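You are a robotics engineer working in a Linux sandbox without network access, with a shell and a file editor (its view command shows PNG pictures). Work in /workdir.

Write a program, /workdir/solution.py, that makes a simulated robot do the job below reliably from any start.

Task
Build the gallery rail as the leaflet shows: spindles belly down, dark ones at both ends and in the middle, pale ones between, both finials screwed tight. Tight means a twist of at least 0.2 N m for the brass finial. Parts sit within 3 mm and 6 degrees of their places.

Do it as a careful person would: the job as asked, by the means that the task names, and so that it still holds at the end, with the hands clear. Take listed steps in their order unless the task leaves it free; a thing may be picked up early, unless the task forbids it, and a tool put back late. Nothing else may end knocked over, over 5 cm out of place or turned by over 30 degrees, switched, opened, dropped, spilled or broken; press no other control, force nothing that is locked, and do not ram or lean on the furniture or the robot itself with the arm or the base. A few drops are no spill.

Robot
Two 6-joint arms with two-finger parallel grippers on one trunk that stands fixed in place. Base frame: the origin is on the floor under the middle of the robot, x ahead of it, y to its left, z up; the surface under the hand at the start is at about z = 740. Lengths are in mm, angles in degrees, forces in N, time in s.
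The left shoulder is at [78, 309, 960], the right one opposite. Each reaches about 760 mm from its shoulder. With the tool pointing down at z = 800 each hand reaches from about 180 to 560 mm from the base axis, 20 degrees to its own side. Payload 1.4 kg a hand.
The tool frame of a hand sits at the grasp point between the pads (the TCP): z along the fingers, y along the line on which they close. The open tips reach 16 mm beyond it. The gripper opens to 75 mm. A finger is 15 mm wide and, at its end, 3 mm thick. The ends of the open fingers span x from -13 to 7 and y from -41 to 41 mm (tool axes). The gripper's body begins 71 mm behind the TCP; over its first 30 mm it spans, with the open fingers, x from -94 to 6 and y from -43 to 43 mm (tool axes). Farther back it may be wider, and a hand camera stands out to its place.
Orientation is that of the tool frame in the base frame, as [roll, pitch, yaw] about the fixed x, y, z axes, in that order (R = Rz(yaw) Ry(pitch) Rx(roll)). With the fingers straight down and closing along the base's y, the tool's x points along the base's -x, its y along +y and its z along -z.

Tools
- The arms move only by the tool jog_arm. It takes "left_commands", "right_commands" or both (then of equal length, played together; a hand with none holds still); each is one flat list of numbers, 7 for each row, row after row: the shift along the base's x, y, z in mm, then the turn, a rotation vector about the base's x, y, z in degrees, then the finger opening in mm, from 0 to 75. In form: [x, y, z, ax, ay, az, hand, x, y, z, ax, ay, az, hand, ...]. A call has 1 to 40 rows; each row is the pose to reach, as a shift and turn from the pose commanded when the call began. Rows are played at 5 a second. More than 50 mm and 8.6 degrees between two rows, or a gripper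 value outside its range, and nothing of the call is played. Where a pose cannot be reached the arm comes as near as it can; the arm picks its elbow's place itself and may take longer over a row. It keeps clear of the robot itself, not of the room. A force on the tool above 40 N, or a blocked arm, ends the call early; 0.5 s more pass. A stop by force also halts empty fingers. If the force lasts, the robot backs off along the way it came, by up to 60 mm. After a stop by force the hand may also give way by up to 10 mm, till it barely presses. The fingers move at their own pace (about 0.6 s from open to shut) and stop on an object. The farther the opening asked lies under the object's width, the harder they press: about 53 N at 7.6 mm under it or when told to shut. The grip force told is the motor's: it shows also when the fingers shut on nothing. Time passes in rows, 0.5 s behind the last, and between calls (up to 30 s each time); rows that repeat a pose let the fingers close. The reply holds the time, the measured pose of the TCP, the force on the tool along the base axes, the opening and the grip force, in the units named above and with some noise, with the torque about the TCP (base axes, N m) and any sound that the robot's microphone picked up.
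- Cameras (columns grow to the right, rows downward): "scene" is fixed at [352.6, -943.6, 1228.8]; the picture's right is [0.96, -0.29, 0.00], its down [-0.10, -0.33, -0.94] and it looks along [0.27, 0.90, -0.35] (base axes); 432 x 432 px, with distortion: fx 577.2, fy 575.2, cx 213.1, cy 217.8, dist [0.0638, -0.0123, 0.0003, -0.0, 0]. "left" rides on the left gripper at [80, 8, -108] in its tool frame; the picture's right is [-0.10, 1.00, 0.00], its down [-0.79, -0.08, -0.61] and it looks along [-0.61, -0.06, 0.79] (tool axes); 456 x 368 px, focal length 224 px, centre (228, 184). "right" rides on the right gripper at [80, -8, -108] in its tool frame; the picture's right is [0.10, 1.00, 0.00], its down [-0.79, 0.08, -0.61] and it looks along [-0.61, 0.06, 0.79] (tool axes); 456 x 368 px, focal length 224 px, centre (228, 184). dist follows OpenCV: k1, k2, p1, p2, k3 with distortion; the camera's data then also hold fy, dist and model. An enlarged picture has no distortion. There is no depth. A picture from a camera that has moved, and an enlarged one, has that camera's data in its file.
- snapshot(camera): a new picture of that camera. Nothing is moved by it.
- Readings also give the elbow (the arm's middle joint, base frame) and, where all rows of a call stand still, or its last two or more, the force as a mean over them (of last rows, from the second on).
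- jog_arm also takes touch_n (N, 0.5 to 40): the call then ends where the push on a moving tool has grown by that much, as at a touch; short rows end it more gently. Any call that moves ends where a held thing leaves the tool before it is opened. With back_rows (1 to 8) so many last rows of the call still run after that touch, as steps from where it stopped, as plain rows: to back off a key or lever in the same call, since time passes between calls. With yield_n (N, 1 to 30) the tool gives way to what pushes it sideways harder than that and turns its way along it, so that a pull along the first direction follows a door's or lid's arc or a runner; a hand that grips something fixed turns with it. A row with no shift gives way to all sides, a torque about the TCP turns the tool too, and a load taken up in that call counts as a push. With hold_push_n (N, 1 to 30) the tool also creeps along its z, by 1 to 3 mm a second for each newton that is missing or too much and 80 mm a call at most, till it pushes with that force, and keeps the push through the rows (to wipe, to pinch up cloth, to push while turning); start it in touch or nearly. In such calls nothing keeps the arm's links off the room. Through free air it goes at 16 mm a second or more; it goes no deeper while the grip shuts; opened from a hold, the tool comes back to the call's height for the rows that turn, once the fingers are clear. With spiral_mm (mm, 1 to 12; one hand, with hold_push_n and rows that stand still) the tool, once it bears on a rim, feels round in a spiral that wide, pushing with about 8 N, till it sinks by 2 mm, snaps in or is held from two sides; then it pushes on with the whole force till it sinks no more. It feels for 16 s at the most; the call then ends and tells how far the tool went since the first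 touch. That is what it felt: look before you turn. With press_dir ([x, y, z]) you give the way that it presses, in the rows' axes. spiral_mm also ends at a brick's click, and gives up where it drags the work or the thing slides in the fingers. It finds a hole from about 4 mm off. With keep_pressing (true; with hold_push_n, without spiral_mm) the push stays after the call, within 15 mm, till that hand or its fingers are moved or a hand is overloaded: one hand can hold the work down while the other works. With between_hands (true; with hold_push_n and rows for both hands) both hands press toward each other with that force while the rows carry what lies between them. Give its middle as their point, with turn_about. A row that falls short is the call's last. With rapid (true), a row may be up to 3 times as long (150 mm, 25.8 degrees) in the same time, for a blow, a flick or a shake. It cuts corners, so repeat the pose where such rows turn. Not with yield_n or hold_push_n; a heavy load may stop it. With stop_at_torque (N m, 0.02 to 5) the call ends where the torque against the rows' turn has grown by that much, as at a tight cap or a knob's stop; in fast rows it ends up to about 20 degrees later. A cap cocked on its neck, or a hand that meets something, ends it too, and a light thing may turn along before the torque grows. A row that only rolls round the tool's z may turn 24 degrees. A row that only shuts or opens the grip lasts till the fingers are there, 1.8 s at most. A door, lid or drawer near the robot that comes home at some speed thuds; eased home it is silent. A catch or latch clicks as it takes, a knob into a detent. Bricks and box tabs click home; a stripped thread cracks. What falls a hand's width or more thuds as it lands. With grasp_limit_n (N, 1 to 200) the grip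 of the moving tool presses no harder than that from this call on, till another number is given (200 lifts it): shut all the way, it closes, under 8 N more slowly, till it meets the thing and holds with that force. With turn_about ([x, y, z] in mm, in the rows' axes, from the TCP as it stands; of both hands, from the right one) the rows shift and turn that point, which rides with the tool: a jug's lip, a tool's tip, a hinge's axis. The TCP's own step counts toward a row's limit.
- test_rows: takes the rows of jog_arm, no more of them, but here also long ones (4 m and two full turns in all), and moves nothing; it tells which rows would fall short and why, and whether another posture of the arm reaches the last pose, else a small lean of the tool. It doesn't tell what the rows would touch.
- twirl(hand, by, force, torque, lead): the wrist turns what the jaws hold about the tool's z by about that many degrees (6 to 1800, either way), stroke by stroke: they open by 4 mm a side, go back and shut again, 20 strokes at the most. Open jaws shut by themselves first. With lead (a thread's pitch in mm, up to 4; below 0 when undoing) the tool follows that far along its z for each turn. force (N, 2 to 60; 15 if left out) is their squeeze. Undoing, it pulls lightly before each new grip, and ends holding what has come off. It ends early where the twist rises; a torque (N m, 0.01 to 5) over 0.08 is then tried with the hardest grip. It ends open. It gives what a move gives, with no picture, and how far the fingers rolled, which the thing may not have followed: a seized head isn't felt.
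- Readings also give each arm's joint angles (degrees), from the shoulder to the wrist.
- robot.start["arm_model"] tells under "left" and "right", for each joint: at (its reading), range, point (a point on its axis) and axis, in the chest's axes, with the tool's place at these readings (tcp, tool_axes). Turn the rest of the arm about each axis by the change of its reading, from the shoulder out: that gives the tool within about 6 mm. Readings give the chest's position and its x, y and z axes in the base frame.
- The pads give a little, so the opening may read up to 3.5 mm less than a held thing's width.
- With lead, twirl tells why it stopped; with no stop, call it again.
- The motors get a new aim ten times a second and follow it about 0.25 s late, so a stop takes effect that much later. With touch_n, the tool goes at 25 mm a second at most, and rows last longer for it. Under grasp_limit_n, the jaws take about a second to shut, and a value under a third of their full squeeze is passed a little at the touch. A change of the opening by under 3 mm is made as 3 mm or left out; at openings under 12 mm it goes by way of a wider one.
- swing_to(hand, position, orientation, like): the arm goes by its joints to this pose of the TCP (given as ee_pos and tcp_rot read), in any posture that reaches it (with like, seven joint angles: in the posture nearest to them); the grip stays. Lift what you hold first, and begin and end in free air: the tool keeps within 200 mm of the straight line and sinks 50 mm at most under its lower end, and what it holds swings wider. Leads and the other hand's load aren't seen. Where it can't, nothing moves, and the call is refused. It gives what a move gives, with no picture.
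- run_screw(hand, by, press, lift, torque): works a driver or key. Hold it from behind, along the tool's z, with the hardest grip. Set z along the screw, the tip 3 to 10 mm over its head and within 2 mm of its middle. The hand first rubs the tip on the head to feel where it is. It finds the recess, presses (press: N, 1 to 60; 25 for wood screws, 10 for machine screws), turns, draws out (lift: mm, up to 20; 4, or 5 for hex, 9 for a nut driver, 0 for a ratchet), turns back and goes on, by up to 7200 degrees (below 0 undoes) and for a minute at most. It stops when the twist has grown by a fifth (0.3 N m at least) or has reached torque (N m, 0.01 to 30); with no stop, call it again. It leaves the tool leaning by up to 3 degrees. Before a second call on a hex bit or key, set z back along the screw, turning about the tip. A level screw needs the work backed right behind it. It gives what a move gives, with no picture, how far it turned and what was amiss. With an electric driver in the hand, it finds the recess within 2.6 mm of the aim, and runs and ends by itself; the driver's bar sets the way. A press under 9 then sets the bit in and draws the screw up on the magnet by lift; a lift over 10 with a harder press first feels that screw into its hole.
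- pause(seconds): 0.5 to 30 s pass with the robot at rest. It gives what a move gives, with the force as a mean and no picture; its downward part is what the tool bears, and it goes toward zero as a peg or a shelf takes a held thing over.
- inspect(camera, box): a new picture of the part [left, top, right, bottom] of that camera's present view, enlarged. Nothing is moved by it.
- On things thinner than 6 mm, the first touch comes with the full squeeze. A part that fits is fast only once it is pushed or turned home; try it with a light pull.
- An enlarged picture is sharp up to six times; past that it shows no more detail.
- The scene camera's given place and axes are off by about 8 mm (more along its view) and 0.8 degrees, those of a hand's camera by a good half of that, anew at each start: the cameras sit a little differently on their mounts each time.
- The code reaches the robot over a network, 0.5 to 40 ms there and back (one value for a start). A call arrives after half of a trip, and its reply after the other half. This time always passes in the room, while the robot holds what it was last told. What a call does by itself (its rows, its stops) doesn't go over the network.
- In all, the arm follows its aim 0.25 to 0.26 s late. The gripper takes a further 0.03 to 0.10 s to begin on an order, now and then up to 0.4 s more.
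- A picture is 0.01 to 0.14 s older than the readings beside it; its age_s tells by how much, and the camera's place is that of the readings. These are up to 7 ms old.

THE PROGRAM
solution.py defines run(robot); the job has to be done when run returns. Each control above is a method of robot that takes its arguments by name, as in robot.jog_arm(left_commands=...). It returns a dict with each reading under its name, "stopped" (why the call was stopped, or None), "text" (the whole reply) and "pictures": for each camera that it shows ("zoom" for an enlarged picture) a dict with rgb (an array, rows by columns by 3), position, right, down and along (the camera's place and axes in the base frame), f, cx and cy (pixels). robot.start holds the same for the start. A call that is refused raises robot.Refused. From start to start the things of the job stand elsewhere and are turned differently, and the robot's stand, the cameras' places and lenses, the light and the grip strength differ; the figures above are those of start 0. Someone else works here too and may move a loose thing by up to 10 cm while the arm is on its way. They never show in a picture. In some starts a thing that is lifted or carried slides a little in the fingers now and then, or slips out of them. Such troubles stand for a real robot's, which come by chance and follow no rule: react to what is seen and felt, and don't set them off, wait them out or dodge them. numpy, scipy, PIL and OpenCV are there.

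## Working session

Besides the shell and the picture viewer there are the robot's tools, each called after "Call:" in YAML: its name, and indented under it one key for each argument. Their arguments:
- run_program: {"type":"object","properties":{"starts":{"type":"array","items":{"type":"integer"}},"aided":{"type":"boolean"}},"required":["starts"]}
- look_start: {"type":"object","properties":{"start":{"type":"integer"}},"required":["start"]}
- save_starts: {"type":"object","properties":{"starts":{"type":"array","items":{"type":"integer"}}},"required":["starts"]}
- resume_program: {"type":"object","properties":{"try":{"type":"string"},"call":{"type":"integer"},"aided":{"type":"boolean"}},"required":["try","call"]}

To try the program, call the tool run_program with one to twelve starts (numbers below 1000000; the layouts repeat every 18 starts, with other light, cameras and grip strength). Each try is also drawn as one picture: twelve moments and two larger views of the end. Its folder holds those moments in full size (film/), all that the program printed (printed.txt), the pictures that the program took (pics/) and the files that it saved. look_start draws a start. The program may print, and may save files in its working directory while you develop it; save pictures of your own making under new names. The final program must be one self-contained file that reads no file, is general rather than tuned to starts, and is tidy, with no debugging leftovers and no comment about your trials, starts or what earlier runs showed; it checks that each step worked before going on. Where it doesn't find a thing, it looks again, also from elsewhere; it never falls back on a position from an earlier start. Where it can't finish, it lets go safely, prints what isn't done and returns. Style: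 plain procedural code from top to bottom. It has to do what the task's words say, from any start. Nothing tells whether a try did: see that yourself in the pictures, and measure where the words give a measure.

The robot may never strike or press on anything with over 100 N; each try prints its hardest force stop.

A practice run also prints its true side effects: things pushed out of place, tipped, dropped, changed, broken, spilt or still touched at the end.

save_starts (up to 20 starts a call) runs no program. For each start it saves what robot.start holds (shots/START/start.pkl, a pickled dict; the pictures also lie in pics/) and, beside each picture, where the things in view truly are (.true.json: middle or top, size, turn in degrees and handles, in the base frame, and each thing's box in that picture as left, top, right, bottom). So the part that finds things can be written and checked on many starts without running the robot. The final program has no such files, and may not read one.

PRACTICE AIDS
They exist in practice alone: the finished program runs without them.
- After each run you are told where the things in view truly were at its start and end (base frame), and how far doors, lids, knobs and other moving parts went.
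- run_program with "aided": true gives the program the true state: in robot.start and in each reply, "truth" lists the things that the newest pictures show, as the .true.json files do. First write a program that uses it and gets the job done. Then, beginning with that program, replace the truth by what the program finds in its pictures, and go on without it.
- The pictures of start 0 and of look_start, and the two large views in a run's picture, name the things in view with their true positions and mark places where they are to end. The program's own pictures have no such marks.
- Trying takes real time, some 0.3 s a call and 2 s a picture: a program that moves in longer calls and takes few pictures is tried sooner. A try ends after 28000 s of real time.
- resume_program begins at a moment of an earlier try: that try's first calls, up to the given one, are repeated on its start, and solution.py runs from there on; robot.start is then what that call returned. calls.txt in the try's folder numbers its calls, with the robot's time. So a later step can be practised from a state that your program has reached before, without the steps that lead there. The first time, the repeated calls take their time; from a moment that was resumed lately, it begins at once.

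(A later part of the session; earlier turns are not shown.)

```bash
cd /workdir && grep -E "WHERE|RESULT|DROP|TROUBLE|caught|thing finial|> take|resting" runs/042_start64/out.txt | cut -c1-230
```

```text
[ 1148 c1053 v0] WHERE (array([ 432., -326.,  758.]), 0, 90)
[ 1148 c1053 v0] > take ('right', 'finial', 'brass', '[ 432.3 -326.   763. ] yaw 0 pitch 15', '->', '[ 429.2 -122.4  873. ] yaw 30 pitch 15', np.float64(1.1))
[ 1154 c1056 v1]     fit fit_resting finial v0 share 0.59 n 84 moved [-0.33 -0.39  0.  ] turn [0. 0. 0.]
[ 1157 c1058 v2]     fit fit_resting finial v1 share 0.92 n 145 moved [ 0.49 -0.4   0.  ] turn [0. 0. 0.]
[ 1174 c1074 v4] RESULT 0 True attempts 1 time 26
[ 1174 c1074 v4] DROP at [ 468.19 -328.74  922.8 ]
[ 1235 c1123 v32]     resting find_in_seats finial brass fit 0.00
[ 1235 c1123 v32]   thing finial brass (array([ 633.5, -361.2,  748.4]), 'LYING 158', 158)  
[ 1235 c1123 v32]   thing finial brass (array([426.4, 306.6, 844. ]), 'up', 90)  done
[ 1235 c1123 v32] WHERE (array([ 618., -355.,  752.]), 158, 13)
[ 1235 c1123 v32] > take ('right', 'finial', 'brass', '[ 612.7 -352.9  758.2] yaw -22 pitch 45', '->', '[ 431.7 -127.3  874. ] yaw -60 pitch -32', np.float64(12.0))
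[ 1246 c1126 v33]     fit fit_resting finial v32 share 0.64 n 90 moved [-0.63 -3.04  0.  ] turn [ 0.   -0.   -0.75]
[ 1248 c1128 v34]     fit fit_resting finial v33 share 1.00 n 98 moved [-0.56  0.89  0.  ] turn [0.   0.   2.12]
[ 1266 c1146 v36] RESULT 1 True attempts 1 time 87
[ 1266 c1146 v36] DROP at [ 368.92 -329.53  925.27]
[ 1334 c1199 v64]     resting find_in_seats finial brass fit 0.00
[ 1334 c1199 v64]   thing finial brass (array([ 562.6, -152. ,  748.4]), 'LYING -155', -155)  
[ 1334 c1199 v64]   thing finial brass (array([426. , 312.6, 844. ]), 'up', 90)  done
[ 1334 c1199 v64] WHERE (array([ 547., -159.,  752.]), -155, 13)
[ 1334 c1199 v64] > take ('right', 'finial', 'brass', '[ 542.3 -161.5  759.1] yaw 25 pitch 35', '->', '[ 328.8 -456.2  764.3] yaw 45 pitch -42', np.float64(14.1))
[ 1348 c1202 v65]     fit fit_resting finial v64 share 0.64 n 98 moved [-0.72 -0.38  0.  ] turn [ 0.    0.   -1.06]
[ 1350 c1204 v66]     fit fit_resting finial v65 share 0.86 n 98 moved [-0.22 -0.26  0.  ] turn [-0.   -0.    1.77]
[ 1381 c1230 v66] > take ('right', 'finial', 'brass', '[ 323.7 -460.5  763. ] yaw -30 pitch 15', '->', '[ 429.6 -117.3  873. ] yaw 30 pitch 15', np.float64(1.5))
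[ 1387 c1233 v67]     fit fit_resting finial v66 share 0.52 n 74 moved [ 0.38 -4.41  0.  ] turn [0. 0. 0.]
[ 1387 c1233 v67]     fit fit_resting finial v66 share 0.52 n 74 moved [ 0.38 -4.41  0.  ] turn [0. 0. 0.]
[ 1387 c1233 v67]     fit fit_resting finial v66 share 0.22 n 30 moved [ 3.33 -4.74  0.  ] turn [ 0.    0.   -6.97]
[ 1387 c1233 v67]     fit fit_resting finial v66 share 0.15 n 18 moved [ 2.79 -8.16  0.  ] turn [-0.    0.   -4.66]
[ 1387 c1233 v67]     fit fit_resting finial v66 share 0.13 n 15 moved [ 2.33 -8.91  0.  ] turn [-0.    0.   -4.28]
[ 1387 c1233 v67]     fit fit_resting finial v66 share 0.21 n 27 moved [ 6.97 -8.75  0.  ] turn [-0.   -0.    1.31]
[ 1387 c1233 v67]     fit fit_resting finial v66 share 0.28 n 37 moved [ 9.36 -6.66  0.  ] turn [-0.  -0.   1.7]
[ 1387 c1233 v67]     fit fit_resting finial v66 share 0.21 n 27 moved [ 8.69 -7.55  0.  ] turn [-0.   -0.   -4.62]
[ 1387 c1233 v67]     fit fit_resting finial v66 share 0.24 n 26 moved [ 7.32 -3.16  0.  ] turn [0.   0.   4.13]
[ 1387 c1233 v67]     fit fit_resting finial v66 share 0.21 n 26 moved [ 5.88 -3.15  0.  ] turn [ 0.    0.   -0.32]
[ 1387 c1233 v67]     fit fit_resting finial v66 share 0.24 n 33 moved [ 3.57 -5.01  0.  ] turn [-0.  -0.   0.6]
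[ 1387 c1233 v67]     fit fit_resting finial v66 share 0.16 n 20 moved [ 2.86 -5.82  0.  ] turn [-0.  0. -4.]
[ 1387 c1233 v67]     fit fit_resting finial v66 share 0.17 n 18 moved [ 3.07 -8.12  0.  ] turn [-0.    0.   -3.54]
[ 1387 c1233 v67]     fit fit_resting finial v66 share 0.20 n 25 moved [ 3.82 -9.    0.  ] turn [ 0.    0.   -0.17]
[ 1387 c1233 v67]     fit fit_resting finial v66 share 0.29 n 42 moved [ 4.89 -9.47  0.  ] turn [ 0.    0.   -3.43]
[ 1387 c1233 v67]     fit fit_resting finial v66 share 0.40 n 64 moved [ 9.92 -7.97  0.  ] turn [-0.    0.    0.83]
[ 1387 c1233 v67]     fit fit_resting finial v66 share 0.22 n 32 moved [ 9.72 -7.63  0.  ] turn [-0.    0.   -5.77]
[ 1387 c1233 v67]     fit fit_resting finial v66 share 0.18 n 22 moved [ 8.44 -3.81  0.  ] turn [-0.   -0.   -0.46]
[ 1387 c1233 v67]     fit fit_resting finial v66 share 0.22 n 24 moved [ 5.56 -2.8   0.  ] turn [0. 0. 0.]
[ 1387 c1233 v67]     fit fit_resting finial v66 share 0.29 n 35 moved [ 2.51 -3.73  0.  ] turn [-0.   -0.    0.05]
[ 1387 c1233 v67]     fit fit_resting finial v66 share 0.29 n 42 moved [ 4.25 -6.49  0.  ] turn [ 0.    0.   -2.03]
[ 1387 c1233 v67]     fit fit_resting finial v66 share 0.31 n 45 moved [ 5.25 -9.07  0.  ] turn [-0.   -0.    1.15]
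[ 1387 c1233 v67]     fit fit_resting finial v66 share 0.31 n 45 moved [ 5.71 -9.07  0.  ] turn [-0.   -0.   -0.26]
[ 1387 c1233 v67]     fit fit_resting finial v66 share 0.22 n 30 moved [ 8.08 -8.9   0.  ] turn [ 0.   -0.    1.04]
[ 1387 c1233 v67]     fit fit_resting finial v66 share 0.18 n 24 moved [ 9.04 -7.97  0.  ] turn [ 0.   -0.   -0.42]
[ 1387 c1233 v67]     fit fit_resting finial v66 share 0.21 n 31 moved [ 8.77 -6.92  0.  ] turn [-0.    0.    0.14]
[ 1387 c1233 v67]     fit fit_resting finial v66 share 0.28 n 41 moved [ 7.92 -5.26  0.  ] turn [-0.   -0.   -0.57]
[ 1387 c1233 v67]     fit fit_resting finial v66 share 0.33 n 47 moved [ 6.28 -5.02  0.  ] turn [0.   0.   0.48]
[ 1387 c1233 v67]     fit fit_resting finial v66 share 0.23 n 36 moved [ 5.63 -6.16  0.  ] turn [ 0.    0.   -0.61]
[ 1391 c1235 v68]     fit fit_resting finial v67 share 0.58 n 91 moved [ 1.   -1.06  0.  ] turn [0. 0. 0.]
[ 1407 c1250 v70] RESULT 2 True attempts 1 time 135
[ 1407 c1250 v70] DROP at [ 414.19 -210.47  922.41]
[ 1472 c1300 v98]     resting find_in_seats finial brass fit 0.00
[ 1472 c1300 v98]   thing finial brass (array([ 400.5, -174.3,  768.8]), 'LYING 145', -35)  
[ 1472 c1300 v98]   thing finial brass (array([427. , 305.8, 844. ]), 'up', 90)  done
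[ 1472 c1300 v98] WHERE (array([ 392., -168.,  755.]), 145, -51)
[ 1472 c1300 v98] > take ('right', 'finial', 'brass', '[ 389.7 -166.8  758.5] yaw -90 pitch -0', '->', '[255.6 -12.  758.5] yaw 60 pitch 0', np.float64(26.4))
[ 1484 c1303 v99]     fit fit_resting finial v98 share 0.59 n 85 moved [-1.95 -3.63  0.  ] turn [ 0.   -0.   -0.67]
[ 1484 c1303 v99]     fit fit_resting finial v98 share 0.32 n 41 moved [-3.51  0.2   0.  ] turn [0. 0. 0.]
[ 1484 c1303 v99]     fit fit_resting finial v98 share 0.11 n 13 moved [ 0.19 -3.18  0.  ] turn [  0.     0.   -15.06]
[ 1484 c1303 v99]     fit fit_resting finial v98 share 0.20 n 23 moved [-7.23 -5.43  0.  ] turn [0.   0.   0.37]
[ 1484 c1303 v99]     fit fit_resting finial v98 share 0.37 n 42 moved [-5.8  -5.22  0.  ] turn [-0.   0.  -2.7]
[ 1484 c1303 v99]     fit fit_resting finial v98 share 0.41 n 46 moved [ 0.32 -3.63  0.  ] turn [-0.   -0.    7.25]
[ 1484 c1303 v99]     fit fit_resting finial v98 share 0.20 n 23 moved [-2.44 -7.5   0.  ] turn [  0.     0.   -13.33]
[ 1484 c1303 v99]     fit fit_resting finial v98 share 0.25 n 27 moved [ 0.89 -4.21  0.  ] turn [ -0.    -0.   -11.01]
[ 1484 c1303 v99]     fit fit_resting finial v98 share 0.16 n 20 moved [-3.26  2.19  0.  ] turn [0.  0.  4.4]
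[ 1484 c1303 v99]     fit fit_resting finial v98 share 0.23 n 26 moved [-3.3  -9.48  0.  ] turn [-0.   -0.    7.45]
[ 1484 c1303 v99]     fit fit_resting finial v98 share 0.18 n 22 moved [-0.06 -7.33  0.  ] turn [-0.    0.    4.63]
[ 1484 c1303 v99]     fit fit_resting finial v98 share 0.07 n 8 moved [ 3.59 -0.8   0.  ] turn [ -0.   -0.  -18.6]
[ 1484 c1303 v99]     fit fit_resting finial v98 share 0.20 n 27 moved [-8.02 -3.74  0.  ] turn [ 0.   -0.   -3.67]
[ 1484 c1303 v99]     fit fit_resting finial v98 share 0.46 n 58 moved [-5.08 -5.01  0.  ] turn [-0.   -0.   -0.26]
[ 1484 c1303 v99]     fit fit_resting finial v98 share 0.46 n 58 moved [ 1.01 -3.1   0.  ] turn [ 0.   -0.    9.55]
[ 1484 c1303 v99]     fit fit_resting finial v98 share 0.27 n 34 moved [ 0.72 -0.24  0.  ] turn [0.   0.   8.54]
[ 1484 c1303 v99]     fit fit_resting finial v98 share 0.22 n 26 moved [ 1.02 -5.38  0.  ] turn [  0.    0.  -14.5]
[ 1484 c1303 v99]     fit fit_resting finial v98 share 0.15 n 14 moved [-2.63 -7.54  0.  ] turn [-0.    0.    9.07]
[ 1484 c1303 v99]     fit fit_resting finial v98 share 0.26 n 27 moved [ 0.37 -6.43  0.  ] turn [ 0.   -0.    4.58]
[ 1484 c1303 v99]     fit fit_resting finial v98 share 0.38 n 36 moved [-2.15 -8.25  0.  ] turn [ 0.    0.   -4.24]
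[ 1484 c1303 v99]     fit fit_resting finial v98 share 0.32 n 46 moved [-6.28 -4.31  0.  ] turn [-0.    0.    8.83]
[ 1484 c1303 v99]     fit fit_resting finial v98 share 0.23 n 33 moved [-5.55 -3.52  0.  ] turn [-0.    0.   -0.09]
[ 1484 c1303 v99]     fit fit_resting finial v98 share 0.31 n 46 moved [-5.6  -4.26  0.  ] turn [ 0.   -0.   -3.39]
[ 1484 c1303 v99]     fit fit_resting finial v98 share 0.58 n 84 moved [ 0.9  -1.27  0.  ] turn [ 0.   -0.   18.94]
[ 1484 c1303 v99]     fit fit_resting finial v98 share 0.56 n 81 moved [-2.78 -5.48  0.  ] turn [ -0.    -0.   -11.45]
[ 1484 c1303 v99]     fit fit_resting finial v98 share 0.21 n 30 moved [-1.51 -2.03  0.  ] turn [-0.    0.   -0.69]
[ 1484 c1303 v99]     fit fit_resting finial v98 share 0.41 n 60 moved [-3.32  0.23  0.  ] turn [ 0.   -0.    3.12]
[ 1484 c1303 v99]     fit fit_resting finial v98 share 0.23 n 34 moved [-2.23 -2.28  0.  ] turn [-0.   -0.   -1.66]
[ 1484 c1303 v99]     fit fit_resting finial v98 share 0.22 n 32 moved [-4.83  1.44  0.  ] turn [-0.   -0.   -8.23]
[ 1488 c1305 v100]     fit fit_resting finial v99 share 0.79 n 109 moved [1.23 0.84 0.  ] turn [-0.   -0.    0.65]
[ 1525 c1337 v100] > take ('left', 'finial', 'brass', '[255.9 -12.6 759. ] yaw -65 pitch -10', '->', '[250.    0.7 757.5] yaw -90 pitch 41', np.float64(7.0))
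[ 1558 c1341 v101]     fit fit_resting finial v100 share 0.26 n 38 moved [-0.79 -3.92  0.  ] turn [ 0.    0.   -7.72]
[ 1558 c1341 v101]     fit fit_resting finial v100 share 0.46 n 52 moved [-3.46 -4.64  0.  ] turn [0. 0. 0.]
[ 1558 c1341 v101]     fit fit_resting finial v100 share 0.17 n 19 moved [-2.93 -2.54  0.  ] turn [-0.   -0.    1.37]
[ 1558 c1341 v101]     fit fit_resting finial v100 share 0.16 n 18 moved [ 0.66 -3.06  0.  ] turn [-0.   -0.    2.01]
[ 1558 c1341 v101]     fit fit_resting finial v100 share 0.23 n 27 moved [-2.55 -1.14  0.  ] turn [-0. -0.  2.]
[ 1558 c1341 v101]     fit fit_resting finial v100 share 0.20 n 23 moved [-3.8   2.07  0.  ] turn [-0.    0.   -0.19]
[ 1558 c1341 v101]     fit fit_resting finial v100 share 0.17 n 19 moved [-7.24  4.77  0.  ] turn [  0.    -0.   -10.91]
[ 1558 c1341 v101]     fit fit_resting finial v100 share 0.22 n 24 moved [-1.33 -0.68  0.  ] turn [ 0.  -0.  11.8]
[ 1558 c1341 v101]     fit fit_resting finial v100 share 0.20 n 24 moved [-1.33 -1.39  0.  ] turn [0.   0.   5.17]
[ 1558 c1341 v101]     fit fit_resting finial v100 share 0.24 n 29 moved [-2.06  0.33  0.  ] turn [-0.   -0.    0.16]
[ 1558 c1341 v101]     fit fit_resting finial v100 share 0.10 n 12 moved [-1.53  3.44  0.  ] turn [  0.    -0.   -10.66]
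[ 1558 c1341 v101]     fit fit_resting finial v100 share 0.18 n 21 moved [-6.76 -8.39  0.  ] turn [-0.   -0.    3.84]
[ 1558 c1341 v101]     fit fit_resting finial v100 share 0.23 n 28 moved [ 2.14 -3.47  0.  ] turn [0.   0.   4.41]
[ 1558 c1341 v101]     fit fit_resting finial v100 share 0.17 n 22 moved [-2.58 -1.03  0.  ] turn [-0.  -0.   1.3]
[ 1558 c1341 v101]     fit fit_resting finial v100 share 0.20 n 26 moved [ 3.27 -3.28  0.  ] turn [-0.    0.    9.74]
[ 1558 c1341 v101]     fit fit_resting finial v100 share 0.24 n 31 moved [ 3.96 -1.18  0.  ] turn [ 0.   -0.    6.86]
[ 1558 c1341 v101]     fit fit_resting finial v100 share 0.14 n 17 moved [ 0.27 -4.59  0.  ] turn [-0.   -0.    2.65]
[ 1558 c1341 v101]     fit fit_resting finial v100 share 0.24 n 26 moved [-2.03 -2.66  0.  ] turn [ 0.   -0.    3.09]
[ 1558 c1341 v101]     fit fit_resting finial v100 share 0.24 n 25 moved [-1.72 -2.77  0.  ] turn [-0.   -0.   -4.81]
[ 1558 c1341 v101]     fit fit_resting finial v100 share 0.09 n 10 moved [-1.61  3.22  0.  ] turn [ -0.     0.   -10.25]
[ 1558 c1341 v101]     fit fit_resting finial v100 share 0.22 n 31 moved [-4.97 -5.82  0.  ] turn [ 0.   -0.   -3.44]
[ 1558 c1341 v101]     fit fit_resting finial v100 share 0.28 n 41 moved [-1.1  -3.37  0.  ] turn [-0.    0.   -0.91]
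[ 1558 c1341 v101]     fit fit_resting finial v100 share 0.14 n 21 moved [-2.55 -1.21  0.  ] turn [ 0.   -0.   -1.69]
[ 1558 c1341 v101]     fit fit_resting finial v100 share 0.15 n 21 moved [ 2.29 -3.89  0.  ] turn [ 0.   -0.    7.94]
[ 1558 c1341 v101]     fit fit_resting finial v100 share 0.23 n 33 moved [ 2.33 -2.24  0.  ] turn [ 0.    0.   10.96]
[ 1558 c1341 v101]     fit fit_resting finial v100 share 0.30 n 43 moved [ 0.1  -7.24  0.  ] turn [ 0.   -0.   -3.65]
[ 1558 c1341 v101]     fit fit_resting finial v100 share 0.58 n 83 moved [-4.66 -3.6   0.  ] turn [ 0.   -0.   15.85]
[ 1558 c1341 v101]     fit fit_resting finial v100 share 0.26 n 37 moved [ 1.36 -3.98  0.  ] turn [ -0.    -0.   -11.64]
[ 1558 c1341 v101]     fit fit_resting finial v100 share 0.21 n 30 moved [-3.8  -4.74  0.  ] turn [ 0.   -0.   -5.16]
[ 1558 c1341 v101] > take ('left', 'finial', 'brass', '[251.8 -17.5 758.8] yaw -104 pitch -5', '->', '[250.    0.6 757.4] yaw -90 pitch 46', np.float64(22.5))
[ 1577 c1345 v102]     fit fit_resting finial v101 share 0.58 n 85 moved [-0.18 -1.02  0.  ] turn [-0.   -0.    0.86]
[ 1577 c1345 v102]     fit fit_resting finial v101 share 0.44 n 50 moved [0.64 2.88 0.  ] turn [0. 0. 0.]
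[ 1577 c1345 v102]     fit fit_resting finial v101 share 0.13 n 15 moved [-6.34 -5.24  0.  ] turn [-0.    0.    4.68]
[ 1577 c1345 v102]     fit fit_resting finial v101 share 0.20 n 24 moved [-1.62 -3.66  0.  ] turn [ 0.   -0.    6.47]
[ 1577 c1345 v102]     fit fit_resting finial v101 share 0.25 n 29 moved [-0.53  5.3   0.  ] turn [-0.    0.    6.74]
[ 1577 c1345 v102]     fit fit_resting finial v101 share 0.18 n 21 moved [-6.12  2.56  0.  ] turn [  0.     0.   -13.48]
[ 1577 c1345 v102]     fit fit_resting finial v101 share 0.16 n 18 moved [ 2.4  -7.55  0.  ] turn [ 0.    0.   -6.59]
[ 1577 c1345 v102]     fit fit_resting finial v101 share 0.12 n 14 moved [ 3.43 -3.07  0.  ] turn [ 0.    0.   -0.95]
[ 1577 c1345 v102]     fit fit_resting finial v101 share 0.21 n 26 moved [-2.45  3.51  0.  ] turn [-0.   -0.   11.73]
[ 1577 c1345 v102]     fit fit_resting finial v101 share 0.25 n 31 moved [1.22 1.94 0.  ] turn [ 0.   -0.   -7.39]
[ 1577 c1345 v102]     fit fit_resting finial v101 share 0.11 n 12 moved [-5.02  2.69  0.  ] turn [-0.    0.    3.18]
[ 1577 c1345 v102]     fit fit_resting finial v101 share 0.14 n 17 moved [-4.12  0.93  0.  ] turn [-0.   -0.   -2.36]
[ 1577 c1345 v102]     fit fit_resting finial v101 share 0.20 n 27 moved [-1.25 -4.77  0.  ] turn [-0.    0.    7.97]
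[ 1577 c1345 v102]     fit fit_resting finial v101 share 0.28 n 39 moved [-3.58 -6.87  0.  ] turn [ 0.    0.   -5.56]
< truncated lines 137-208 >
...e 0.27 n 19 moved [5.06 5.8  0.  ] turn [-0.   -0.   12.86]
[ 1864 c1547 v170]     fit fit_resting finial v169 share 0.42 n 27 moved [0.73 2.21 0.  ] turn [-0.    0.    1.83]
[ 1864 c1547 v170]     fit fit_resting finial v169 share 0.38 n 25 moved [ 0.76 -2.72  0.  ] turn [-0.    0.   -1.75]
[ 1864 c1547 v170]     fit fit_resting finial v169 share 0.19 n 13 moved [ 4.48 -5.87  0.  ] turn [ 0.  -0.  -9.1]
[ 1864 c1547 v170]     fit fit_resting finial v169 share 0.28 n 17 moved [-0.27  1.39  0.  ] turn [ 0.   -0.   17.18]
[ 1864 c1547 v170]     fit fit_resting finial v169 share 0.18 n 11 moved [5.69 2.46 0.  ] turn [-0.   -0.   -1.41]
[ 1864 c1547 v170]     fit fit_resting finial v169 share 0.21 n 12 moved [ 4.28 -1.58  0.  ] turn [0.   0.   2.36]
[ 1864 c1547 v170]     fit fit_resting finial v169 share 0.16 n 8 moved [ 3.26 -0.35  0.  ] turn [-0.   -0.   -4.45]
[ 1864 c1547 v170]     fit fit_resting finial v169 share 0.23 n 14 moved [ 1.79 -2.75  0.  ] turn [ -0.     0.   -10.52]
[ 1864 c1547 v170]     fit fit_resting finial v169 share 0.15 n 11 moved [4.18 6.31 0.  ] turn [-0.   -0.   13.11]
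[ 1864 c1547 v170]     fit fit_resting finial v169 share 0.18 n 13 moved [0.95 2.08 0.  ] turn [-0.    0.    7.94]
[ 1864 c1547 v170]     fit fit_resting finial v169 share 0.39 n 28 moved [ 0.63 -0.67  0.  ] turn [-0.    0.    9.15]
[ 1864 c1547 v170]     fit fit_resting finial v169 share 0.15 n 11 moved [ 4.76 -7.46  0.  ] turn [  0.    -0.   -15.84]
[ 1864 c1547 v170]     fit fit_resting finial v169 share 0.32 n 19 moved [2.36 2.53 0.  ] turn [0.   0.   9.72]
[ 1864 c1547 v170]     fit fit_resting finial v169 share 0.31 n 15 moved [3.87 2.66 0.  ] turn [-0.    0.   -0.33]
[ 1864 c1547 v170]     fit fit_resting finial v169 share 0.28 n 24 moved [4.8  0.94 0.  ] turn [ 0.    0.   -4.53]
[ 1864 c1547 v170]     fit fit_resting finial v169 share 0.36 n 30 moved [ 4.02 -0.01  0.  ] turn [-0.   -0.   -9.17]
[ 1864 c1547 v170]     fit fit_resting finial v169 share 0.39 n 33 moved [ 4.39 -1.93  0.  ] turn [ -0.    -0.   -11.52]
[ 1864 c1547 v170]     fit fit_resting finial v169 share 0.15 n 12 moved [1.47 3.93 0.  ] turn [ 0.    0.   -6.56]
[ 1864 c1547 v170]     fit fit_resting finial v169 share 0.23 n 16 moved [-0.75  0.4   0.  ] turn [-0.    0.   -1.53]
[ 1864 c1547 v170]     fit fit_resting finial v169 share 0.45 n 31 moved [-0.67 -1.41  0.  ] turn [-0.    0.    1.07]
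[ 1864 c1547 v170]     fit fit_resting finial v169 share 0.43 n 31 moved [ 1.91 -4.23  0.  ] turn [-0.   -0.   -8.41]
[ 1864 c1547 v170]     fit fit_resting finial v169 share 0.33 n 29 moved [6.85 2.13 0.  ] turn [ 0.   -0.    0.74]
[ 1864 c1547 v170]     fit fit_resting finial v169 share 0.43 n 36 moved [5.89 1.69 0.  ] turn [ 0.    0.   -0.58]
[ 1868 c1549 v171] TROUBLE a finial isn't where it was @ look_again < take < set_aside < bring < run < <module>
[ 1868 c1549 v171] caught a finial isn't where it was
[ 1938 c1602 v199]     resting find_in_seats finial brass fit 0.00
[ 1938 c1602 v199]   thing finial brass (array([ 476.1, -122.3,  740. ]), 'up', 0)  
[ 1938 c1602 v199]   thing finial brass (array([426.9, 306.4, 844. ]), 'up', 90)  done
[ 1938 c1602 v199] WHERE (array([ 476., -122.,  758.]), 0, 90)
[ 1938 c1602 v199] > take ('right', 'finial', 'brass', '[ 476.1 -122.3  771. ] yaw -10 pitch -0', '->', '[250.   0. 771.] yaw 65 pitch -0', np.float64(15.4))
[ 1957 c1605 v200]     fit fit_resting finial v199 share 0.68 n 51 moved [ 4.36 -0.9   0.  ] turn [0. 0. 0.]
[ 1957 c1605 v200]     fit fit_resting finial v199 share 0.68 n 51 moved [ 4.36 -0.9   0.  ] turn [0. 0. 0.]
[ 1957 c1605 v200]     fit fit_resting finial v199 share 0.26 n 19 moved [6.   0.89 0.  ] turn [ 0.   -0.   -4.53]
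[ 1957 c1605 v200]     fit fit_resting finial v199 share 0.25 n 16 moved [ 5.09 -3.27  0.  ] turn [-0.   -0.   -3.11]
[ 1957 c1605 v200]     fit fit_resting finial v199 share 0.29 n 18 moved [ 1.23 -3.07  0.  ] turn [  0.    0.  -15.7]
[ 1957 c1605 v200]     fit fit_resting finial v199 share 0.24 n 18 moved [6.81 5.75 0.  ] turn [ 0.    0.   11.34]
[ 1957 c1605 v200]     fit fit_resting finial v199 share 0.11 n 7 moved [1.37 0.17 0.  ] turn [0.   0.   2.56]
[ 1957 c1605 v200]     fit fit_resting finial v199 share 0.41 n 28 moved [ 2.52 -4.33  0.  ] turn [ 0.    0.   -4.22]
[ 1957 c1605 v200]     fit fit_resting finial v199 share 0.17 n 12 moved [ 6.94 -8.1   0.  ] turn [ -0.     0.   -14.49]
[ 1957 c1605 v200]     fit fit_resting finial v199 share 0.29 n 19 moved [0.87 0.23 0.  ] turn [-0.    0.   17.27]
[ 1957 c1605 v200]     fit fit_resting finial v199 share 0.22 n 14 moved [5.99 1.73 0.  ] turn [ 0.    0.   -1.21]
[ 1957 c1605 v200]     fit fit_resting finial v199 share 0.12 n 7 moved [ 4.84 -0.29  0.  ] turn [ 0.    0.   -2.24]
[ 1957 c1605 v200]     fit fit_resting finial v199 share 0.30 n 16 moved [ 6.48 -5.12  0.  ] turn [-0.    0.    2.35]
[ 1957 c1605 v200]     fit fit_resting finial v199 share 0.28 n 18 moved [ 3.79 -4.1   0.  ] turn [-0.    0.   -9.97]
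[ 1957 c1605 v200]     fit fit_resting finial v199 share 0.14 n 11 moved [6.86 5.45 0.  ] turn [ 0.   -0.   14.62]
[ 1957 c1605 v200]     fit fit_resting finial v199 share 0.26 n 19 moved [1.59 0.31 0.  ] turn [0.   0.   7.67]
[ 1957 c1605 v200]     fit fit_resting finial v199 share 0.36 n 27 moved [ 2.18 -1.95  0.  ] turn [-0.   -0.    8.32]
[ 1957 c1605 v200]     fit fit_resting finial v199 share 0.13 n 10 moved [ 6.46 -7.81  0.  ] turn [  0.     0.   -13.41]
[ 1957 c1605 v200]     fit fit_resting finial v199 share 0.26 n 16 moved [2.88 1.11 0.  ] turn [ 0.  -0.  13.4]
[ 1957 c1605 v200]     fit fit_resting finial v199 share 0.18 n 10 moved [7.12 2.06 0.  ] turn [ 0.    0.   -3.08]
[ 1957 c1605 v200]     fit fit_resting finial v199 share 0.21 n 20 moved [ 6.62 -3.3   0.  ] turn [-0.   -0.    5.13]
[ 1957 c1605 v200]     fit fit_resting finial v199 share 0.43 n 37 moved [ 5.57 -1.22  0.  ] turn [-0.    0.   -8.82]
[ 1957 c1605 v200]     fit fit_resting finial v199 share 0.35 n 33 moved [ 6.71 -3.26  0.  ] turn [ 0.    0.   -7.67]
[ 1957 c1605 v200]     fit fit_resting finial v199 share 0.38 n 31 moved [2.97 3.02 0.  ] turn [-0.   -0.    2.58]
[ 1957 c1605 v200]     fit fit_resting finial v199 share 0.11 n 8 moved [ 0.29 -1.34  0.  ] turn [ 0.   -0.    3.18]
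[ 1957 c1605 v200]     fit fit_resting finial v199 share 0.41 n 31 moved [ 0.91 -2.58  0.  ] turn [ 0.    0.   -0.83]
[ 1957 c1605 v200]     fit fit_resting finial v199 share 0.37 n 29 moved [ 3.3  -5.18  0.  ] turn [-0.    0.   -6.23]
[ 1957 c1605 v200]     fit fit_resting finial v199 share 0.30 n 32 moved [9.21 1.18 0.  ] turn [ 0.  -0.  -2.8]
[ 1957 c1605 v200]     fit fit_resting finial v199 share 0.43 n 38 moved [7.32 0.89 0.  ] turn [ 0.    0.   -1.67]
[ 1961 c1607 v201] TROUBLE a finial isn't where it was @ look_again < take < set_aside < bring < run < <module>
[ 1961 c1607 v201] caught a finial isn't where it was
[ 2029 c1661 v229]     resting find_in_seats finial brass fit 0.00
[ 2029 c1661 v229]   thing finial brass (array([ 476.5, -124.1,  740. ]), 'up', 0)  
[ 2029 c1661 v229]   thing finial brass (array([426.5, 311. , 844. ]), 'up', 90)  done
[ 2029 c1661 v229] WHERE (array([ 477., -124.,  758.]), 0, 90)
[ 2029 c1661 v229] > take ('right', 'finial', 'brass', '[ 476.5 -124.1  771. ] yaw -20 pitch -0', '->', '[250.   0. 771.] yaw 70 pitch -0', np.float64(15.3))
[ 2047 c1664 v230]     fit fit_resting finial v229 share 0.75 n 56 moved [3.13 1.48 0.  ] turn [0. 0. 0.]
[ 2047 c1664 v230]     fit fit_resting finial v229 share 0.75 n 56 moved [3.13 1.48 0.  ] turn [0. 0. 0.]
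[ 2047 c1664 v230]     fit fit_resting finial v229 share 0.26 n 19 moved [ 4.38 -0.26  0.  ] turn [ 0.   -0.    0.75]
[ 2047 c1664 v230]     fit fit_resting finial v229 share 0.26 n 16 moved [ 4.24 -2.21  0.  ] turn [0.   0.   1.29]
[ 2047 c1664 v230]     fit fit_resting finial v229 share 0.17 n 12 moved [ 6.26 -2.46  0.  ] turn [ 0.   -0.   -3.46]
[ 2047 c1664 v230]     fit fit_resting finial v229 share 0.25 n 19 moved [5.04 7.41 0.  ] turn [0.   0.   9.74]
[ 2047 c1664 v230]     fit fit_resting finial v229 share 0.26 n 17 moved [-0.42  3.37  0.  ] turn [ 0. -0. 10.]
[ 2047 c1664 v230]     fit fit_resting finial v229 share 0.34 n 23 moved [ 1.22 -2.16  0.  ] turn [ 0.    0.   -3.72]
[ 2047 c1664 v230]     fit fit_resting finial v229 share 0.14 n 10 moved [ 5.2 -7.4  0. ] turn [ -0.    -0.   -17.84]
[ 2047 c1664 v230]     fit fit_resting finial v229 share 0.29 n 20 moved [1.4  3.02 0.  ] turn [ 0.   -0.   12.98]
[ 2047 c1664 v230]     fit fit_resting finial v229 share 0.31 n 22 moved [4.37 1.53 0.  ] turn [-0.    0.    4.78]
[ 2047 c1664 v230]     fit fit_resting finial v229 share 0.39 n 21 moved [2.69 1.98 0.  ] turn [ 0.   -0.   -3.51]
[ 2047 c1664 v230]     fit fit_resting finial v229 share 0.32 n 16 moved [ 3.84 -1.94  0.  ] turn [ 0.   -0.   -1.38]
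[ 2047 c1664 v230]     fit fit_resting finial v229 share 0.20 n 13 moved [ 1.08 -1.69  0.  ] turn [ -0.     0.   -13.78]
[ 2047 c1664 v230]     fit fit_resting finial v229 share 0.16 n 13 moved [4.86 6.93 0.  ] turn [-0.   -0.    9.72]
[ 2047 c1664 v230]     fit fit_resting finial v229 share 0.17 n 13 moved [0.08 2.3  0.  ] turn [ 0.    0.   15.84]
[ 2047 c1664 v230]     fit fit_resting finial v229 share 0.36 n 27 moved [ 0.93 -0.41  0.  ] turn [-0.    0.    6.93]
[ 2047 c1664 v230]     fit fit_resting finial v229 share 0.28 n 22 moved [ 5.7  -5.89  0.  ] turn [ 0.   -0.   -8.67]
[ 2047 c1664 v230]     fit fit_resting finial v229 share 0.29 n 18 moved [2.21 3.37 0.  ] turn [-0.    0.    9.52]
[ 2047 c1664 v230]     fit fit_resting finial v229 share 0.25 n 13 moved [4.08 3.76 0.  ] turn [-0.    0.   -1.65]
[ 2047 c1664 v230]     fit fit_resting finial v229 share 0.31 n 29 moved [ 4.76 -0.8   0.  ] turn [-0.   -0.    3.07]
[ 2047 c1664 v230]     fit fit_resting finial v229 share 0.56 n 49 moved [ 5.69 -1.31  0.  ] turn [-0.    0.    0.27]
[ 2047 c1664 v230]     fit fit_resting finial v229 share 0.38 n 34 moved [ 4.58 -1.15  0.  ] turn [ -0.    -0.   -10.79]
[ 2047 c1664 v230]     fit fit_resting finial v229 share 0.21 n 16 moved [0.73 5.08 0.  ] turn [-0.   -0.    3.84]
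[ 2047 c1664 v230]     fit fit_resting finial v229 share 0.28 n 19 moved [-2.09  0.92  0.  ] turn [-0.   -0.    5.82]
[ 2047 c1664 v230]     fit fit_resting finial v229 share 0.42 n 32 moved [-0.64  0.27  0.  ] turn [ 0.   -0.    4.84]
[ 2047 c1664 v230]     fit fit_resting finial v229 share 0.25 n 20 moved [ 1.19 -2.2   0.  ] turn [-0.   -0.   -0.94]
[ 2047 c1664 v230]     fit fit_resting finial v229 share 0.36 n 36 moved [6.7  2.94 0.  ] turn [ 0.   -0.    1.61]
[ 2047 c1664 v230]     fit fit_resting finial v229 share 0.40 n 36 moved [6.19 2.76 0.  ] turn [-0.  -0.  -2.3]
[ 2050 c1666 v231] TROUBLE a finial isn't where it was @ look_again < take < set_aside < bring < run < <module>
[ 2050 c1666 v231] caught a finial isn't where it was
[ 2114 c1714 v259]     resting find_in_seats finial brass fit 0.00
[ 2114 c1714 v259]   thing finial brass (array([ 476.7, -123.5,  740. ]), 'up', 0)  
[ 2114 c1714 v259]   thing finial brass (array([427. , 311.9, 844. ]), 'up', 90)  done
[ 2114 c1714 v259] WHERE (array([ 477., -123.,  758.]), 0, 90)
[ 2114 c1714 v259] > take ('right', 'finial', 'brass', '[ 476.7 -123.5  771. ] yaw -20 pitch -0', '->', '[250.   0. 771.] yaw 70 pitch -0', np.float64(14.9))
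[ 2133 c1717 v260]     fit fit_resting finial v259 share 0.78 n 57 moved [ 3.14 -0.33  0.  ] turn [0. 0. 0.]
[ 2133 c1717 v260]     fit fit_resting finial v259 share 0.78 n 57 moved [ 3.14 -0.33  0.  ] turn [0. 0. 0.]
[ 2133 c1717 v260]     fit fit_resting finial v259 share 0.21 n 15 moved [ 4.13 -1.74  0.  ] turn [-0.    0.    0.12]
[ 2133 c1717 v260]     fit fit_resting finial v259 share 0.25 n 15 moved [ 3.37 -2.91  0.  ] turn [-0.   0.  -2.9]
[ 2133 c1717 v260]     fit fit_resting finial v259 share 0.27 n 16 moved [-0.34 -2.95  0.  ] turn [ -0.     0.   -16.67]
[ 2133 c1717 v260]     fit fit_resting finial v259 share 0.27 n 20 moved [5.14 5.48 0.  ] turn [-0.    0.   10.04]
[ 2133 c1717 v260]     fit fit_resting finial v259 share 0.27 n 17 moved [-0.76  0.44  0.  ] turn [-0.    0.    5.85]
[ 2133 c1717 v260]     fit fit_resting finial v259 share 0.34 n 22 moved [ 1.01 -4.36  0.  ] turn [-0.    0.   -4.89]
[ 2133 c1717 v260]     fit fit_resting finial v259 share 0.17 n 12 moved [ 5.7  -8.85  0.  ] turn [ -0.     0.   -12.99]
[ 2133 c1717 v260]     fit fit_resting finial v259 share 0.23 n 15 moved [-0.2   0.26  0.  ] turn [-0.   0.  16.9]
[ 2133 c1717 v260]     fit fit_resting finial v259 share 0.22 n 15 moved [5.15 0.97 0.  ] turn [0.   0.   0.55]
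[ 2133 c1717 v260]     fit fit_resting finial v259 share 0.21 n 12 moved [ 4.35 -2.13  0.  ] turn [0.   0.   0.69]
[ 2133 c1717 v260]     fit fit_resting finial v259 share 0.31 n 15 moved [ 3.45 -3.34  0.  ] turn [ 0.    0.   -0.87]
[ 2133 c1717 v260]     fit fit_resting finial v259 share 0.26 n 16 moved [ 0.54 -3.28  0.  ] turn [ -0.     0.   -14.18]
[ 2133 c1717 v260]     fit fit_resting finial v259 share 0.19 n 15 moved [4.38 5.44 0.  ] turn [-0.   -0.   14.61]
[ 2133 c1717 v260]     fit fit_resting finial v259 share 0.12 n 9 moved [-0.11 -0.04  0.  ] turn [-0.   -0.   15.09]
[ 2133 c1717 v260]     fit fit_resting finial v259 share 0.38 n 28 moved [ 1.07 -2.41  0.  ] turn [-0.   -0.    6.55]
[ 2133 c1717 v260]     fit fit_resting finial v259 share 0.21 n 15 moved [ 5.47 -9.39  0.  ] turn [ -0.    -0.   -20.41]
[ 2133 c1717 v260]     fit fit_resting finial v259 share 0.32 n 19 moved [2.04 1.35 0.  ] turn [ 0.   -0.    9.81]
[ 2133 c1717 v260]     fit fit_resting finial v259 share 0.20 n 11 moved [4.94 0.77 0.  ] turn [ 0.   -0.    1.44]
[ 2133 c1717 v260]     fit fit_resting finial v259 share 0.26 n 24 moved [ 4.88 -1.55  0.  ] turn [ 0.    0.   -0.17]
[ 2133 c1717 v260]     fit fit_resting finial v259 share 0.58 n 49 moved [ 4.49 -1.58  0.  ] turn [ 0.    0.   -8.69]
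[ 2133 c1717 v260]     fit fit_resting finial v259 share 0.38 n 33 moved [ 4.46 -3.03  0.  ] turn [ -0.     0.   -11.72]
[ 2133 c1717 v260]     fit fit_resting finial v259 share 0.36 n 29 moved [1.43 3.21 0.  ] turn [ 0.   -0.    0.43]
[ 2133 c1717 v260]     fit fit_resting finial v259 share 0.20 n 13 moved [-2.   -0.32  0.  ] turn [-0.   -0.    7.44]
[ 2133 c1717 v260]     fit fit_resting finial v259 share 0.21 n 16 moved [-0.26 -2.2   0.  ] turn [0.   0.   3.22]
[ 2133 c1717 v260]     fit fit_resting finial v259 share 0.38 n 30 moved [ 1.52 -4.49  0.  ] turn [-0.    0.    0.61]
[ 2133 c1717 v260]     fit fit_resting finial v259 share 0.34 n 33 moved [6.88 1.01 0.  ] turn [-0.    0.    1.37]
[ 2133 c1717 v260]     fit fit_resting finial v259 share 0.34 n 30 moved [6.71 0.83 0.  ] turn [ 0.    0.   -3.18]
[ 2136 c1719 v261] TROUBLE a finial isn't where it was @ look_again < take < set_aside < bring < run < <module>
[ 2136 c1719 v261] caught a finial isn't where it was
[ 2136 c1719 v261] RESULT 5 False attempts 4 time 351
```

View /workdir/runs/042_start64/film.png

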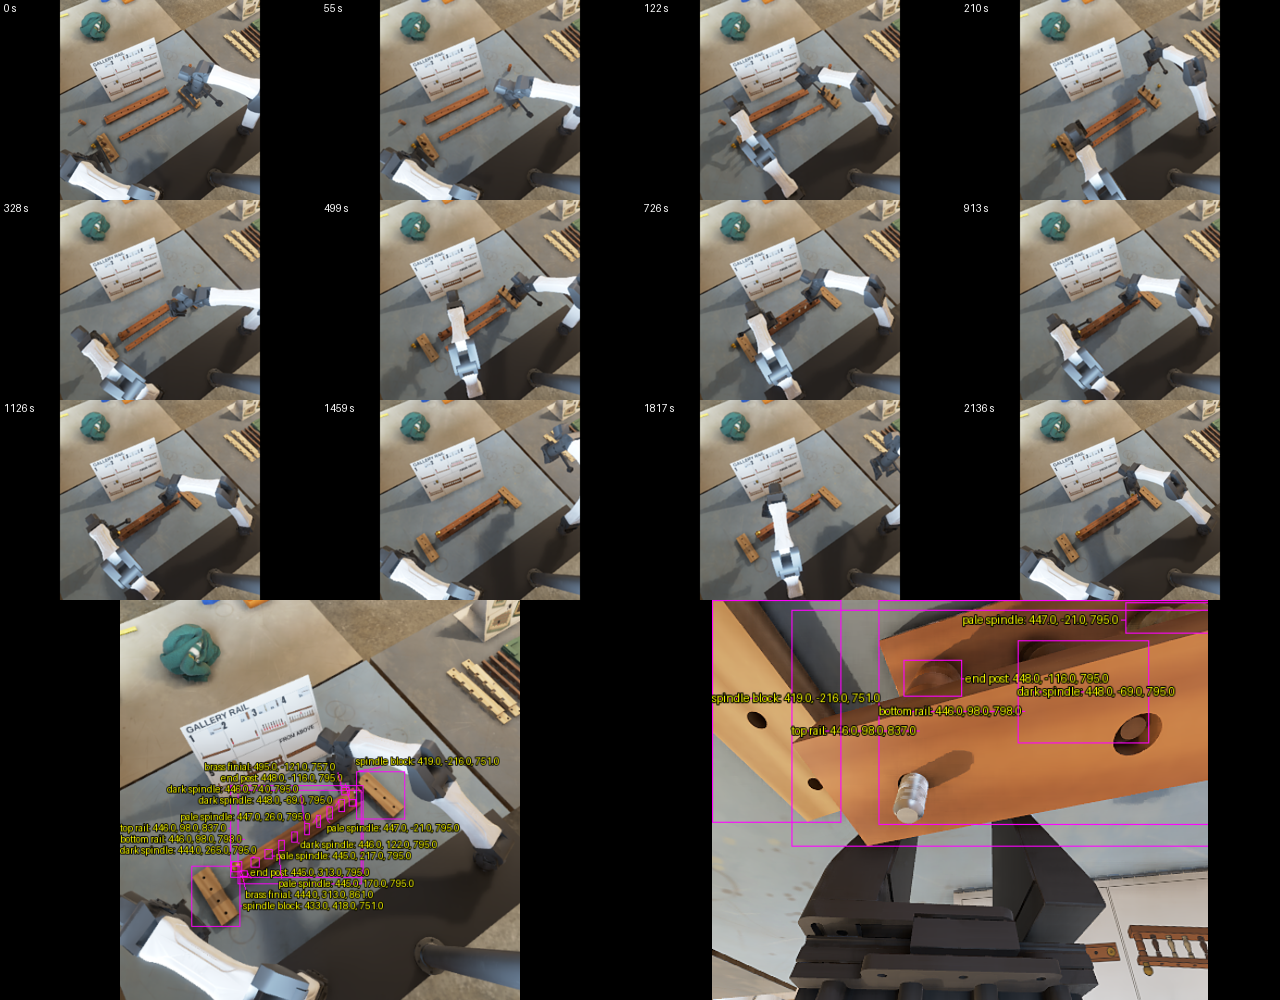

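```bash
cd /workdir && grep -vE "  fit |  thing (spindle|post|rod|block|top|bottom)|creep|ease_up" runs/042_start64/out.txt | sed -n '18,90p' | cut -c1-210
```

```text
[ 1266 c1146 v36]     sight foot [-0.8 -1.9 21.5] tilt [ 2.4 -0.9] mouth [ 429.8 -119.5  854.9]
[ 1266 c1146 v36] RESULT 1 True attempts 1 time 87
[ 1266 c1146 v36] DROP at [ 368.92 -329.53  925.27]
[ 1268 c1148 v36]    < jog_arm None right hand out of reach, approached as far as the arm can: row 2 (row 2: joint 4 at its end (1 is at the shoulder); short by 17.0 mm and 5.0 degrees)
[ 1269 c1149 v36]    < jog_arm None right hand out of reach, approached as far as the arm can: row 1 (row 1: joint 4 at its end (1 is at the shoulder); short by 27.0 mm and 6.0 degrees)
[ 1270 c1150 v36]    < jog_arm None right hand out of reach, approached as far as the arm can: row 1 (row 1: joint 4 at its end (1 is at the shoulder); short by 28.0 mm and 6.0 degrees)
[ 1271 c1151 v36]    < jog_arm None heard: thud
[ 1272 c1151 v36]     fingers {'right': 50} [(array([ 440.2, -170.4,  915.2]), array([ 0.1, -0.2,  0.1]), 50.5, 0.1)]
[ 1274 c1153 v36]     fingers {'left': 14.0, 'right': 64.5} [(array([ 399. ,   85.6, 1002.4]), array([0., 0., 0.]), 14.0, 0.1), (array([ 440.3, -170.6,  915.2]), array([0.7, 0.2, 1.2]), 64.5, 0.0)]
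[ 1334 c1199 v64]     resting find_in_seats finial brass fit 0.00
[ 1334 c1199 v64]   thing finial brass (array([ 562.6, -152. ,  748.4]), 'LYING -155', -155)  
[ 1334 c1199 v64]   thing finial brass (array([426. , 312.6, 844. ]), 'up', 90)  done
[ 1334 c1199 v64] CHECKPOINT round 1199
[ 1334 c1199 v64] WHERE (array([ 547., -159.,  752.]), -155, 13)
[ 1334 c1199 v64] > take ('right', 'finial', 'brass', '[ 542.3 -161.5  759.1] yaw 25 pitch 35', '->', '[ 328.8 -456.2  764.3] yaw 45 pitch -42', np.float64(14.1))
[ 1356 c1212 v66]     fingers {'right': 0} [(array([ 541.7, -162.6,  759.4]), array([ 0.1, -0.2, -0.3]), 24.5, 56.9)]
[ 1376 c1228 v66]     fingers {'right': 40.5} [(array([ 328.2, -456.9,  765.5]), array([-1.3,  0.1, -0.7]), 40.5, 0.1)]
[ 1381 c1230 v66] > take ('right', 'finial', 'brass', '[ 323.7 -460.5  763. ] yaw -30 pitch 15', '->', '[ 429.6 -117.3  873. ] yaw 30 pitch 15', np.float64(1.5))
[ 1396 c1241 v68]     fingers {'right': 0} [(array([ 325.3, -466.7,  764.7]), array([-0.6,  0.6, -1. ]), 25.0, 58.3)]
[ 1407 c1250 v70]     sight foot [-1.8 -0.2 23.2] tilt [-0.3  0.8] mouth [ 430.  -118.6  854.9]
[ 1407 c1250 v70] RESULT 2 True attempts 1 time 135
[ 1407 c1250 v70] DROP at [ 414.19 -210.47  922.41]
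[ 1411 c1253 v70]    < jog_arm None heard: thud
[ 1412 c1253 v70]     fingers {'right': 50} [(array([ 414.5, -208.5,  917. ]), array([-0.1, -0.4,  0. ]), 50.0, 0.2)]
[ 1414 c1255 v70]     fingers {'left': 14.0, 'right': 64.0} [(array([ 257.5,  116.3, 1046.2]), array([ 0.3, -0.2,  0.3]), 14.0, 0.0), (array([ 415.4, -207.7,  915.9]), array([-0.2,  0.2, -0. ]), 64.0, 0.1)]
[ 1472 c1300 v98]     resting find_in_seats finial brass fit 0.00
[ 1472 c1300 v98]   thing finial brass (array([ 400.5, -174.3,  768.8]), 'LYING 145', -35)  
[ 1472 c1300 v98]   thing finial brass (array([427. , 305.8, 844. ]), 'up', 90)  done
[ 1472 c1300 v98] CHECKPOINT round 1300
[ 1472 c1300 v98] WHERE (array([ 392., -168.,  755.]), 145, -51)
[ 1472 c1300 v98] > take ('right', 'finial', 'brass', '[ 389.7 -166.8  758.5] yaw -90 pitch -0', '->', '[255.6 -12.  758.5] yaw 60 pitch 0', np.float64(26.4))
[ 1499 c1319 v100]     fingers {'right': 0} [(array([ 390. , -169.1,  758.8]), array([-2.1, -0.2,  0.2]), 25.5, 58.2)]
[ 1520 c1335 v100]     fingers {'right': 41.0} [(array([255.7, -11.2, 760.2]), array([-0.1, -0.4, -0.4]), 41.0, 0.0)]
[ 1525 c1337 v100] > take ('left', 'finial', 'brass', '[255.9 -12.6 759. ] yaw -65 pitch -10', '->', '[250.    0.7 757.5] yaw -90 pitch 41', np.float64(7.0))
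[ 1558 c1341 v101] > take ('left', 'finial', 'brass', '[251.8 -17.5 758.8] yaw -104 pitch -5', '->', '[250.    0.6 757.4] yaw -90 pitch 46', np.float64(22.5))
[ 1588 c1355 v103]     fingers {'left': 0} [(array([252.7, -16.6, 760.6]), array([ 0.1, -0.2,  0.1]), 24.5, 57.8)]
[ 1605 c1369 v103]     fingers {'left': 40.5} [(array([250.9,   0.2, 757.4]), array([-0.4, -0.1, -0.2]), 40.5, 0.1)]
[ 1610 c1371 v103] > take ('left', 'finial', 'brass', '[251.2  -7.7 759. ] yaw -90 pitch -15', '->', '[ 424.9 -119.6  873. ] yaw -45 pitch 75', np.float64(11.4))
[ 1624 c1384 v105]     fingers {'left': 0} [(array([249.8,  -8.9, 759.1]), array([0.2, 0. , 0.2]), 24.5, 57.9)]
[ 1637 c1393 v107]     sight foot [-6.1 -3.9 16.1] tilt [ 0.3 -0.1] mouth [ 432.1 -121.5  855. ]
[ 1637 c1393 v107] RESULT 3 True attempts 1 time 224
[ 1637 c1393 v107] DROP at [ 553.48 -211.56  928.12]
[ 1642 c1396 v107]    < jog_arm None heard: thud
[ 1643 c1396 v107]     fingers {'left': 50} [(array([ 521.3, -181.8,  917.6]), array([ -3. ,   3.3, -23.5]), 50.5, 0.1)]
[ 1645 c1398 v107]     fingers {'left': 64.5, 'right': 55.0} [(array([ 514.4, -174.8,  878.7]), array([ 1.3, -0.2,  1.3]), 64.5, 0.1), (array([ 302.3, -293.3, 1002.1]), array([-0.1,  0. , -0.2]), 55.0, 0.1)]
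[ 1705 c1444 v135]     resting find_in_seats finial brass fit 0.00
[ 1705 c1444 v135]   thing finial brass (array([ 587.6, -244.4,  748.4]), 'LYING 131', 131)  
[ 1705 c1444 v135]   thing finial brass (array([427.1, 314.6, 844. ]), 'up', 90)  done
[ 1705 c1444 v135] CHECKPOINT round 1444
[ 1705 c1444 v135] WHERE (array([ 576., -232.,  752.]), 131, 13)
[ 1705 c1444 v135] > take ('right', 'finial', 'brass', '[ 572.8 -227.5  759.1] yaw -49 pitch 35', '->', '[ 328.8 -456.2  764.3] yaw 45 pitch -42', np.float64(26.2))
[ 1728 c1456 v137]     fingers {'right': 0} [(array([ 570.7, -228.6,  759.9]), array([-0.2,  0. , -0. ]), 24.5, 57.9)]
[ 1748 c1471 v137]     fingers {'right': 40.5} [(array([ 328.5, -456.5,  765.1]), array([-0.2,  0. , -0.1]), 40.5, 0.1)]
[ 1753 c1473 v137] > take ('right', 'finial', 'brass', '[ 324.2 -460.7  763. ] yaw -30 pitch 15', '->', '[ 429.6 -115.4  873. ] yaw 30 pitch 15', np.float64(1.5))
[ 1770 c1486 v139]     fingers {'right': 0} [(array([ 323.6, -465.9,  763.2]), array([-0.4,  0.9, -1.3]), 24.5, 57.9)]
[ 1781 c1494 v141]     sight foot [-2.6  0.7 20.5] tilt [-0.7  1.3] mouth [ 430.4 -118.2  854.5]
[ 1781 c1494 v141] RESULT 4 True attempts 1 time 138
[ 1781 c1494 v141] DROP at [ 478.39 -124.79  921.02]
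[ 1784 c1497 v141]    < jog_arm None heard: thud
[ 1786 c1497 v141]     fingers {'right': 50} [(array([ 478. , -122.6,  922.5]), array([-0.2, -0.1,  0. ]), 49.5, 0.1)]
[ 1788 c1499 v141]     fingers {'left': 14.0, 'right': 63.5} [(array([ 254.3,  117.3, 1044.8]), array([-0.6, -0.5, -0.3]), 14.0, 0.1), (array([ 478.2, -122.6,  924.2]), array([-0.6,  0.1, -0.2]), 63.5, 0.0)]
[ 1846 c1544 v169]     resting find_in_seats finial brass fit 0.00
[ 1846 c1544 v169]   thing finial brass (array([ 477.1, -123. ,  740. ]), 'up', 0)  
[ 1846 c1544 v169]   thing finial brass (array([426.9, 306.4, 844. ]), 'up', 90)  done
[ 1846 c1544 v169] CHECKPOINT round 1544
[ 1846 c1544 v169] WHERE (array([ 477., -123.,  758.]), 0, 90)
[ 1846 c1544 v169] > take ('right', 'finial', 'brass', '[ 477.1 -123.   771. ] yaw -10 pitch -0', '->', '[250.   0. 771.] yaw 65 pitch -0', np.float64(15.5))
[ 1868 c1549 v171] TROUBLE a finial isn't where it was @ look_again < take < set_aside < bring < run < <module>
[ 1868 c1549 v171] caught a finial isn't where it was
[ 1869 c1551 v171]     fingers {'left': 14.0, 'right': 54.0} [(array([267.3, 439.3, 993.8]), array([-0.3, -0.3, -0.2]), 14.0, 0.1), (array([ 481.4, -121.3,  786. ]), array([0.3, 0.4, 1.2]), 54.0, 0.2)]
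[ 1874 c1554 v171]    < jog_arm None right hand out of reach, approached as far as the arm can: row 2 (row 2: joint 4 at its end (1 is at the shoulder); short by 7.0 mm and 2.0 degrees)
[ 1875 c1555 v171]    < jog_arm None right hand out of reach, approached as far as the arm can: row 1 (row 1: joint 4 at its end (1 is at the shoulder); short by 7.0 mm and 2.0 degrees)
[ 1876 c1556 v171]    < jog_arm None right hand out of reach, approached as far as the arm can: row 1 (row 1: joint 4 at its end (1 is at the shoulder); short by 5.0 mm and 0.0 degrees)
```

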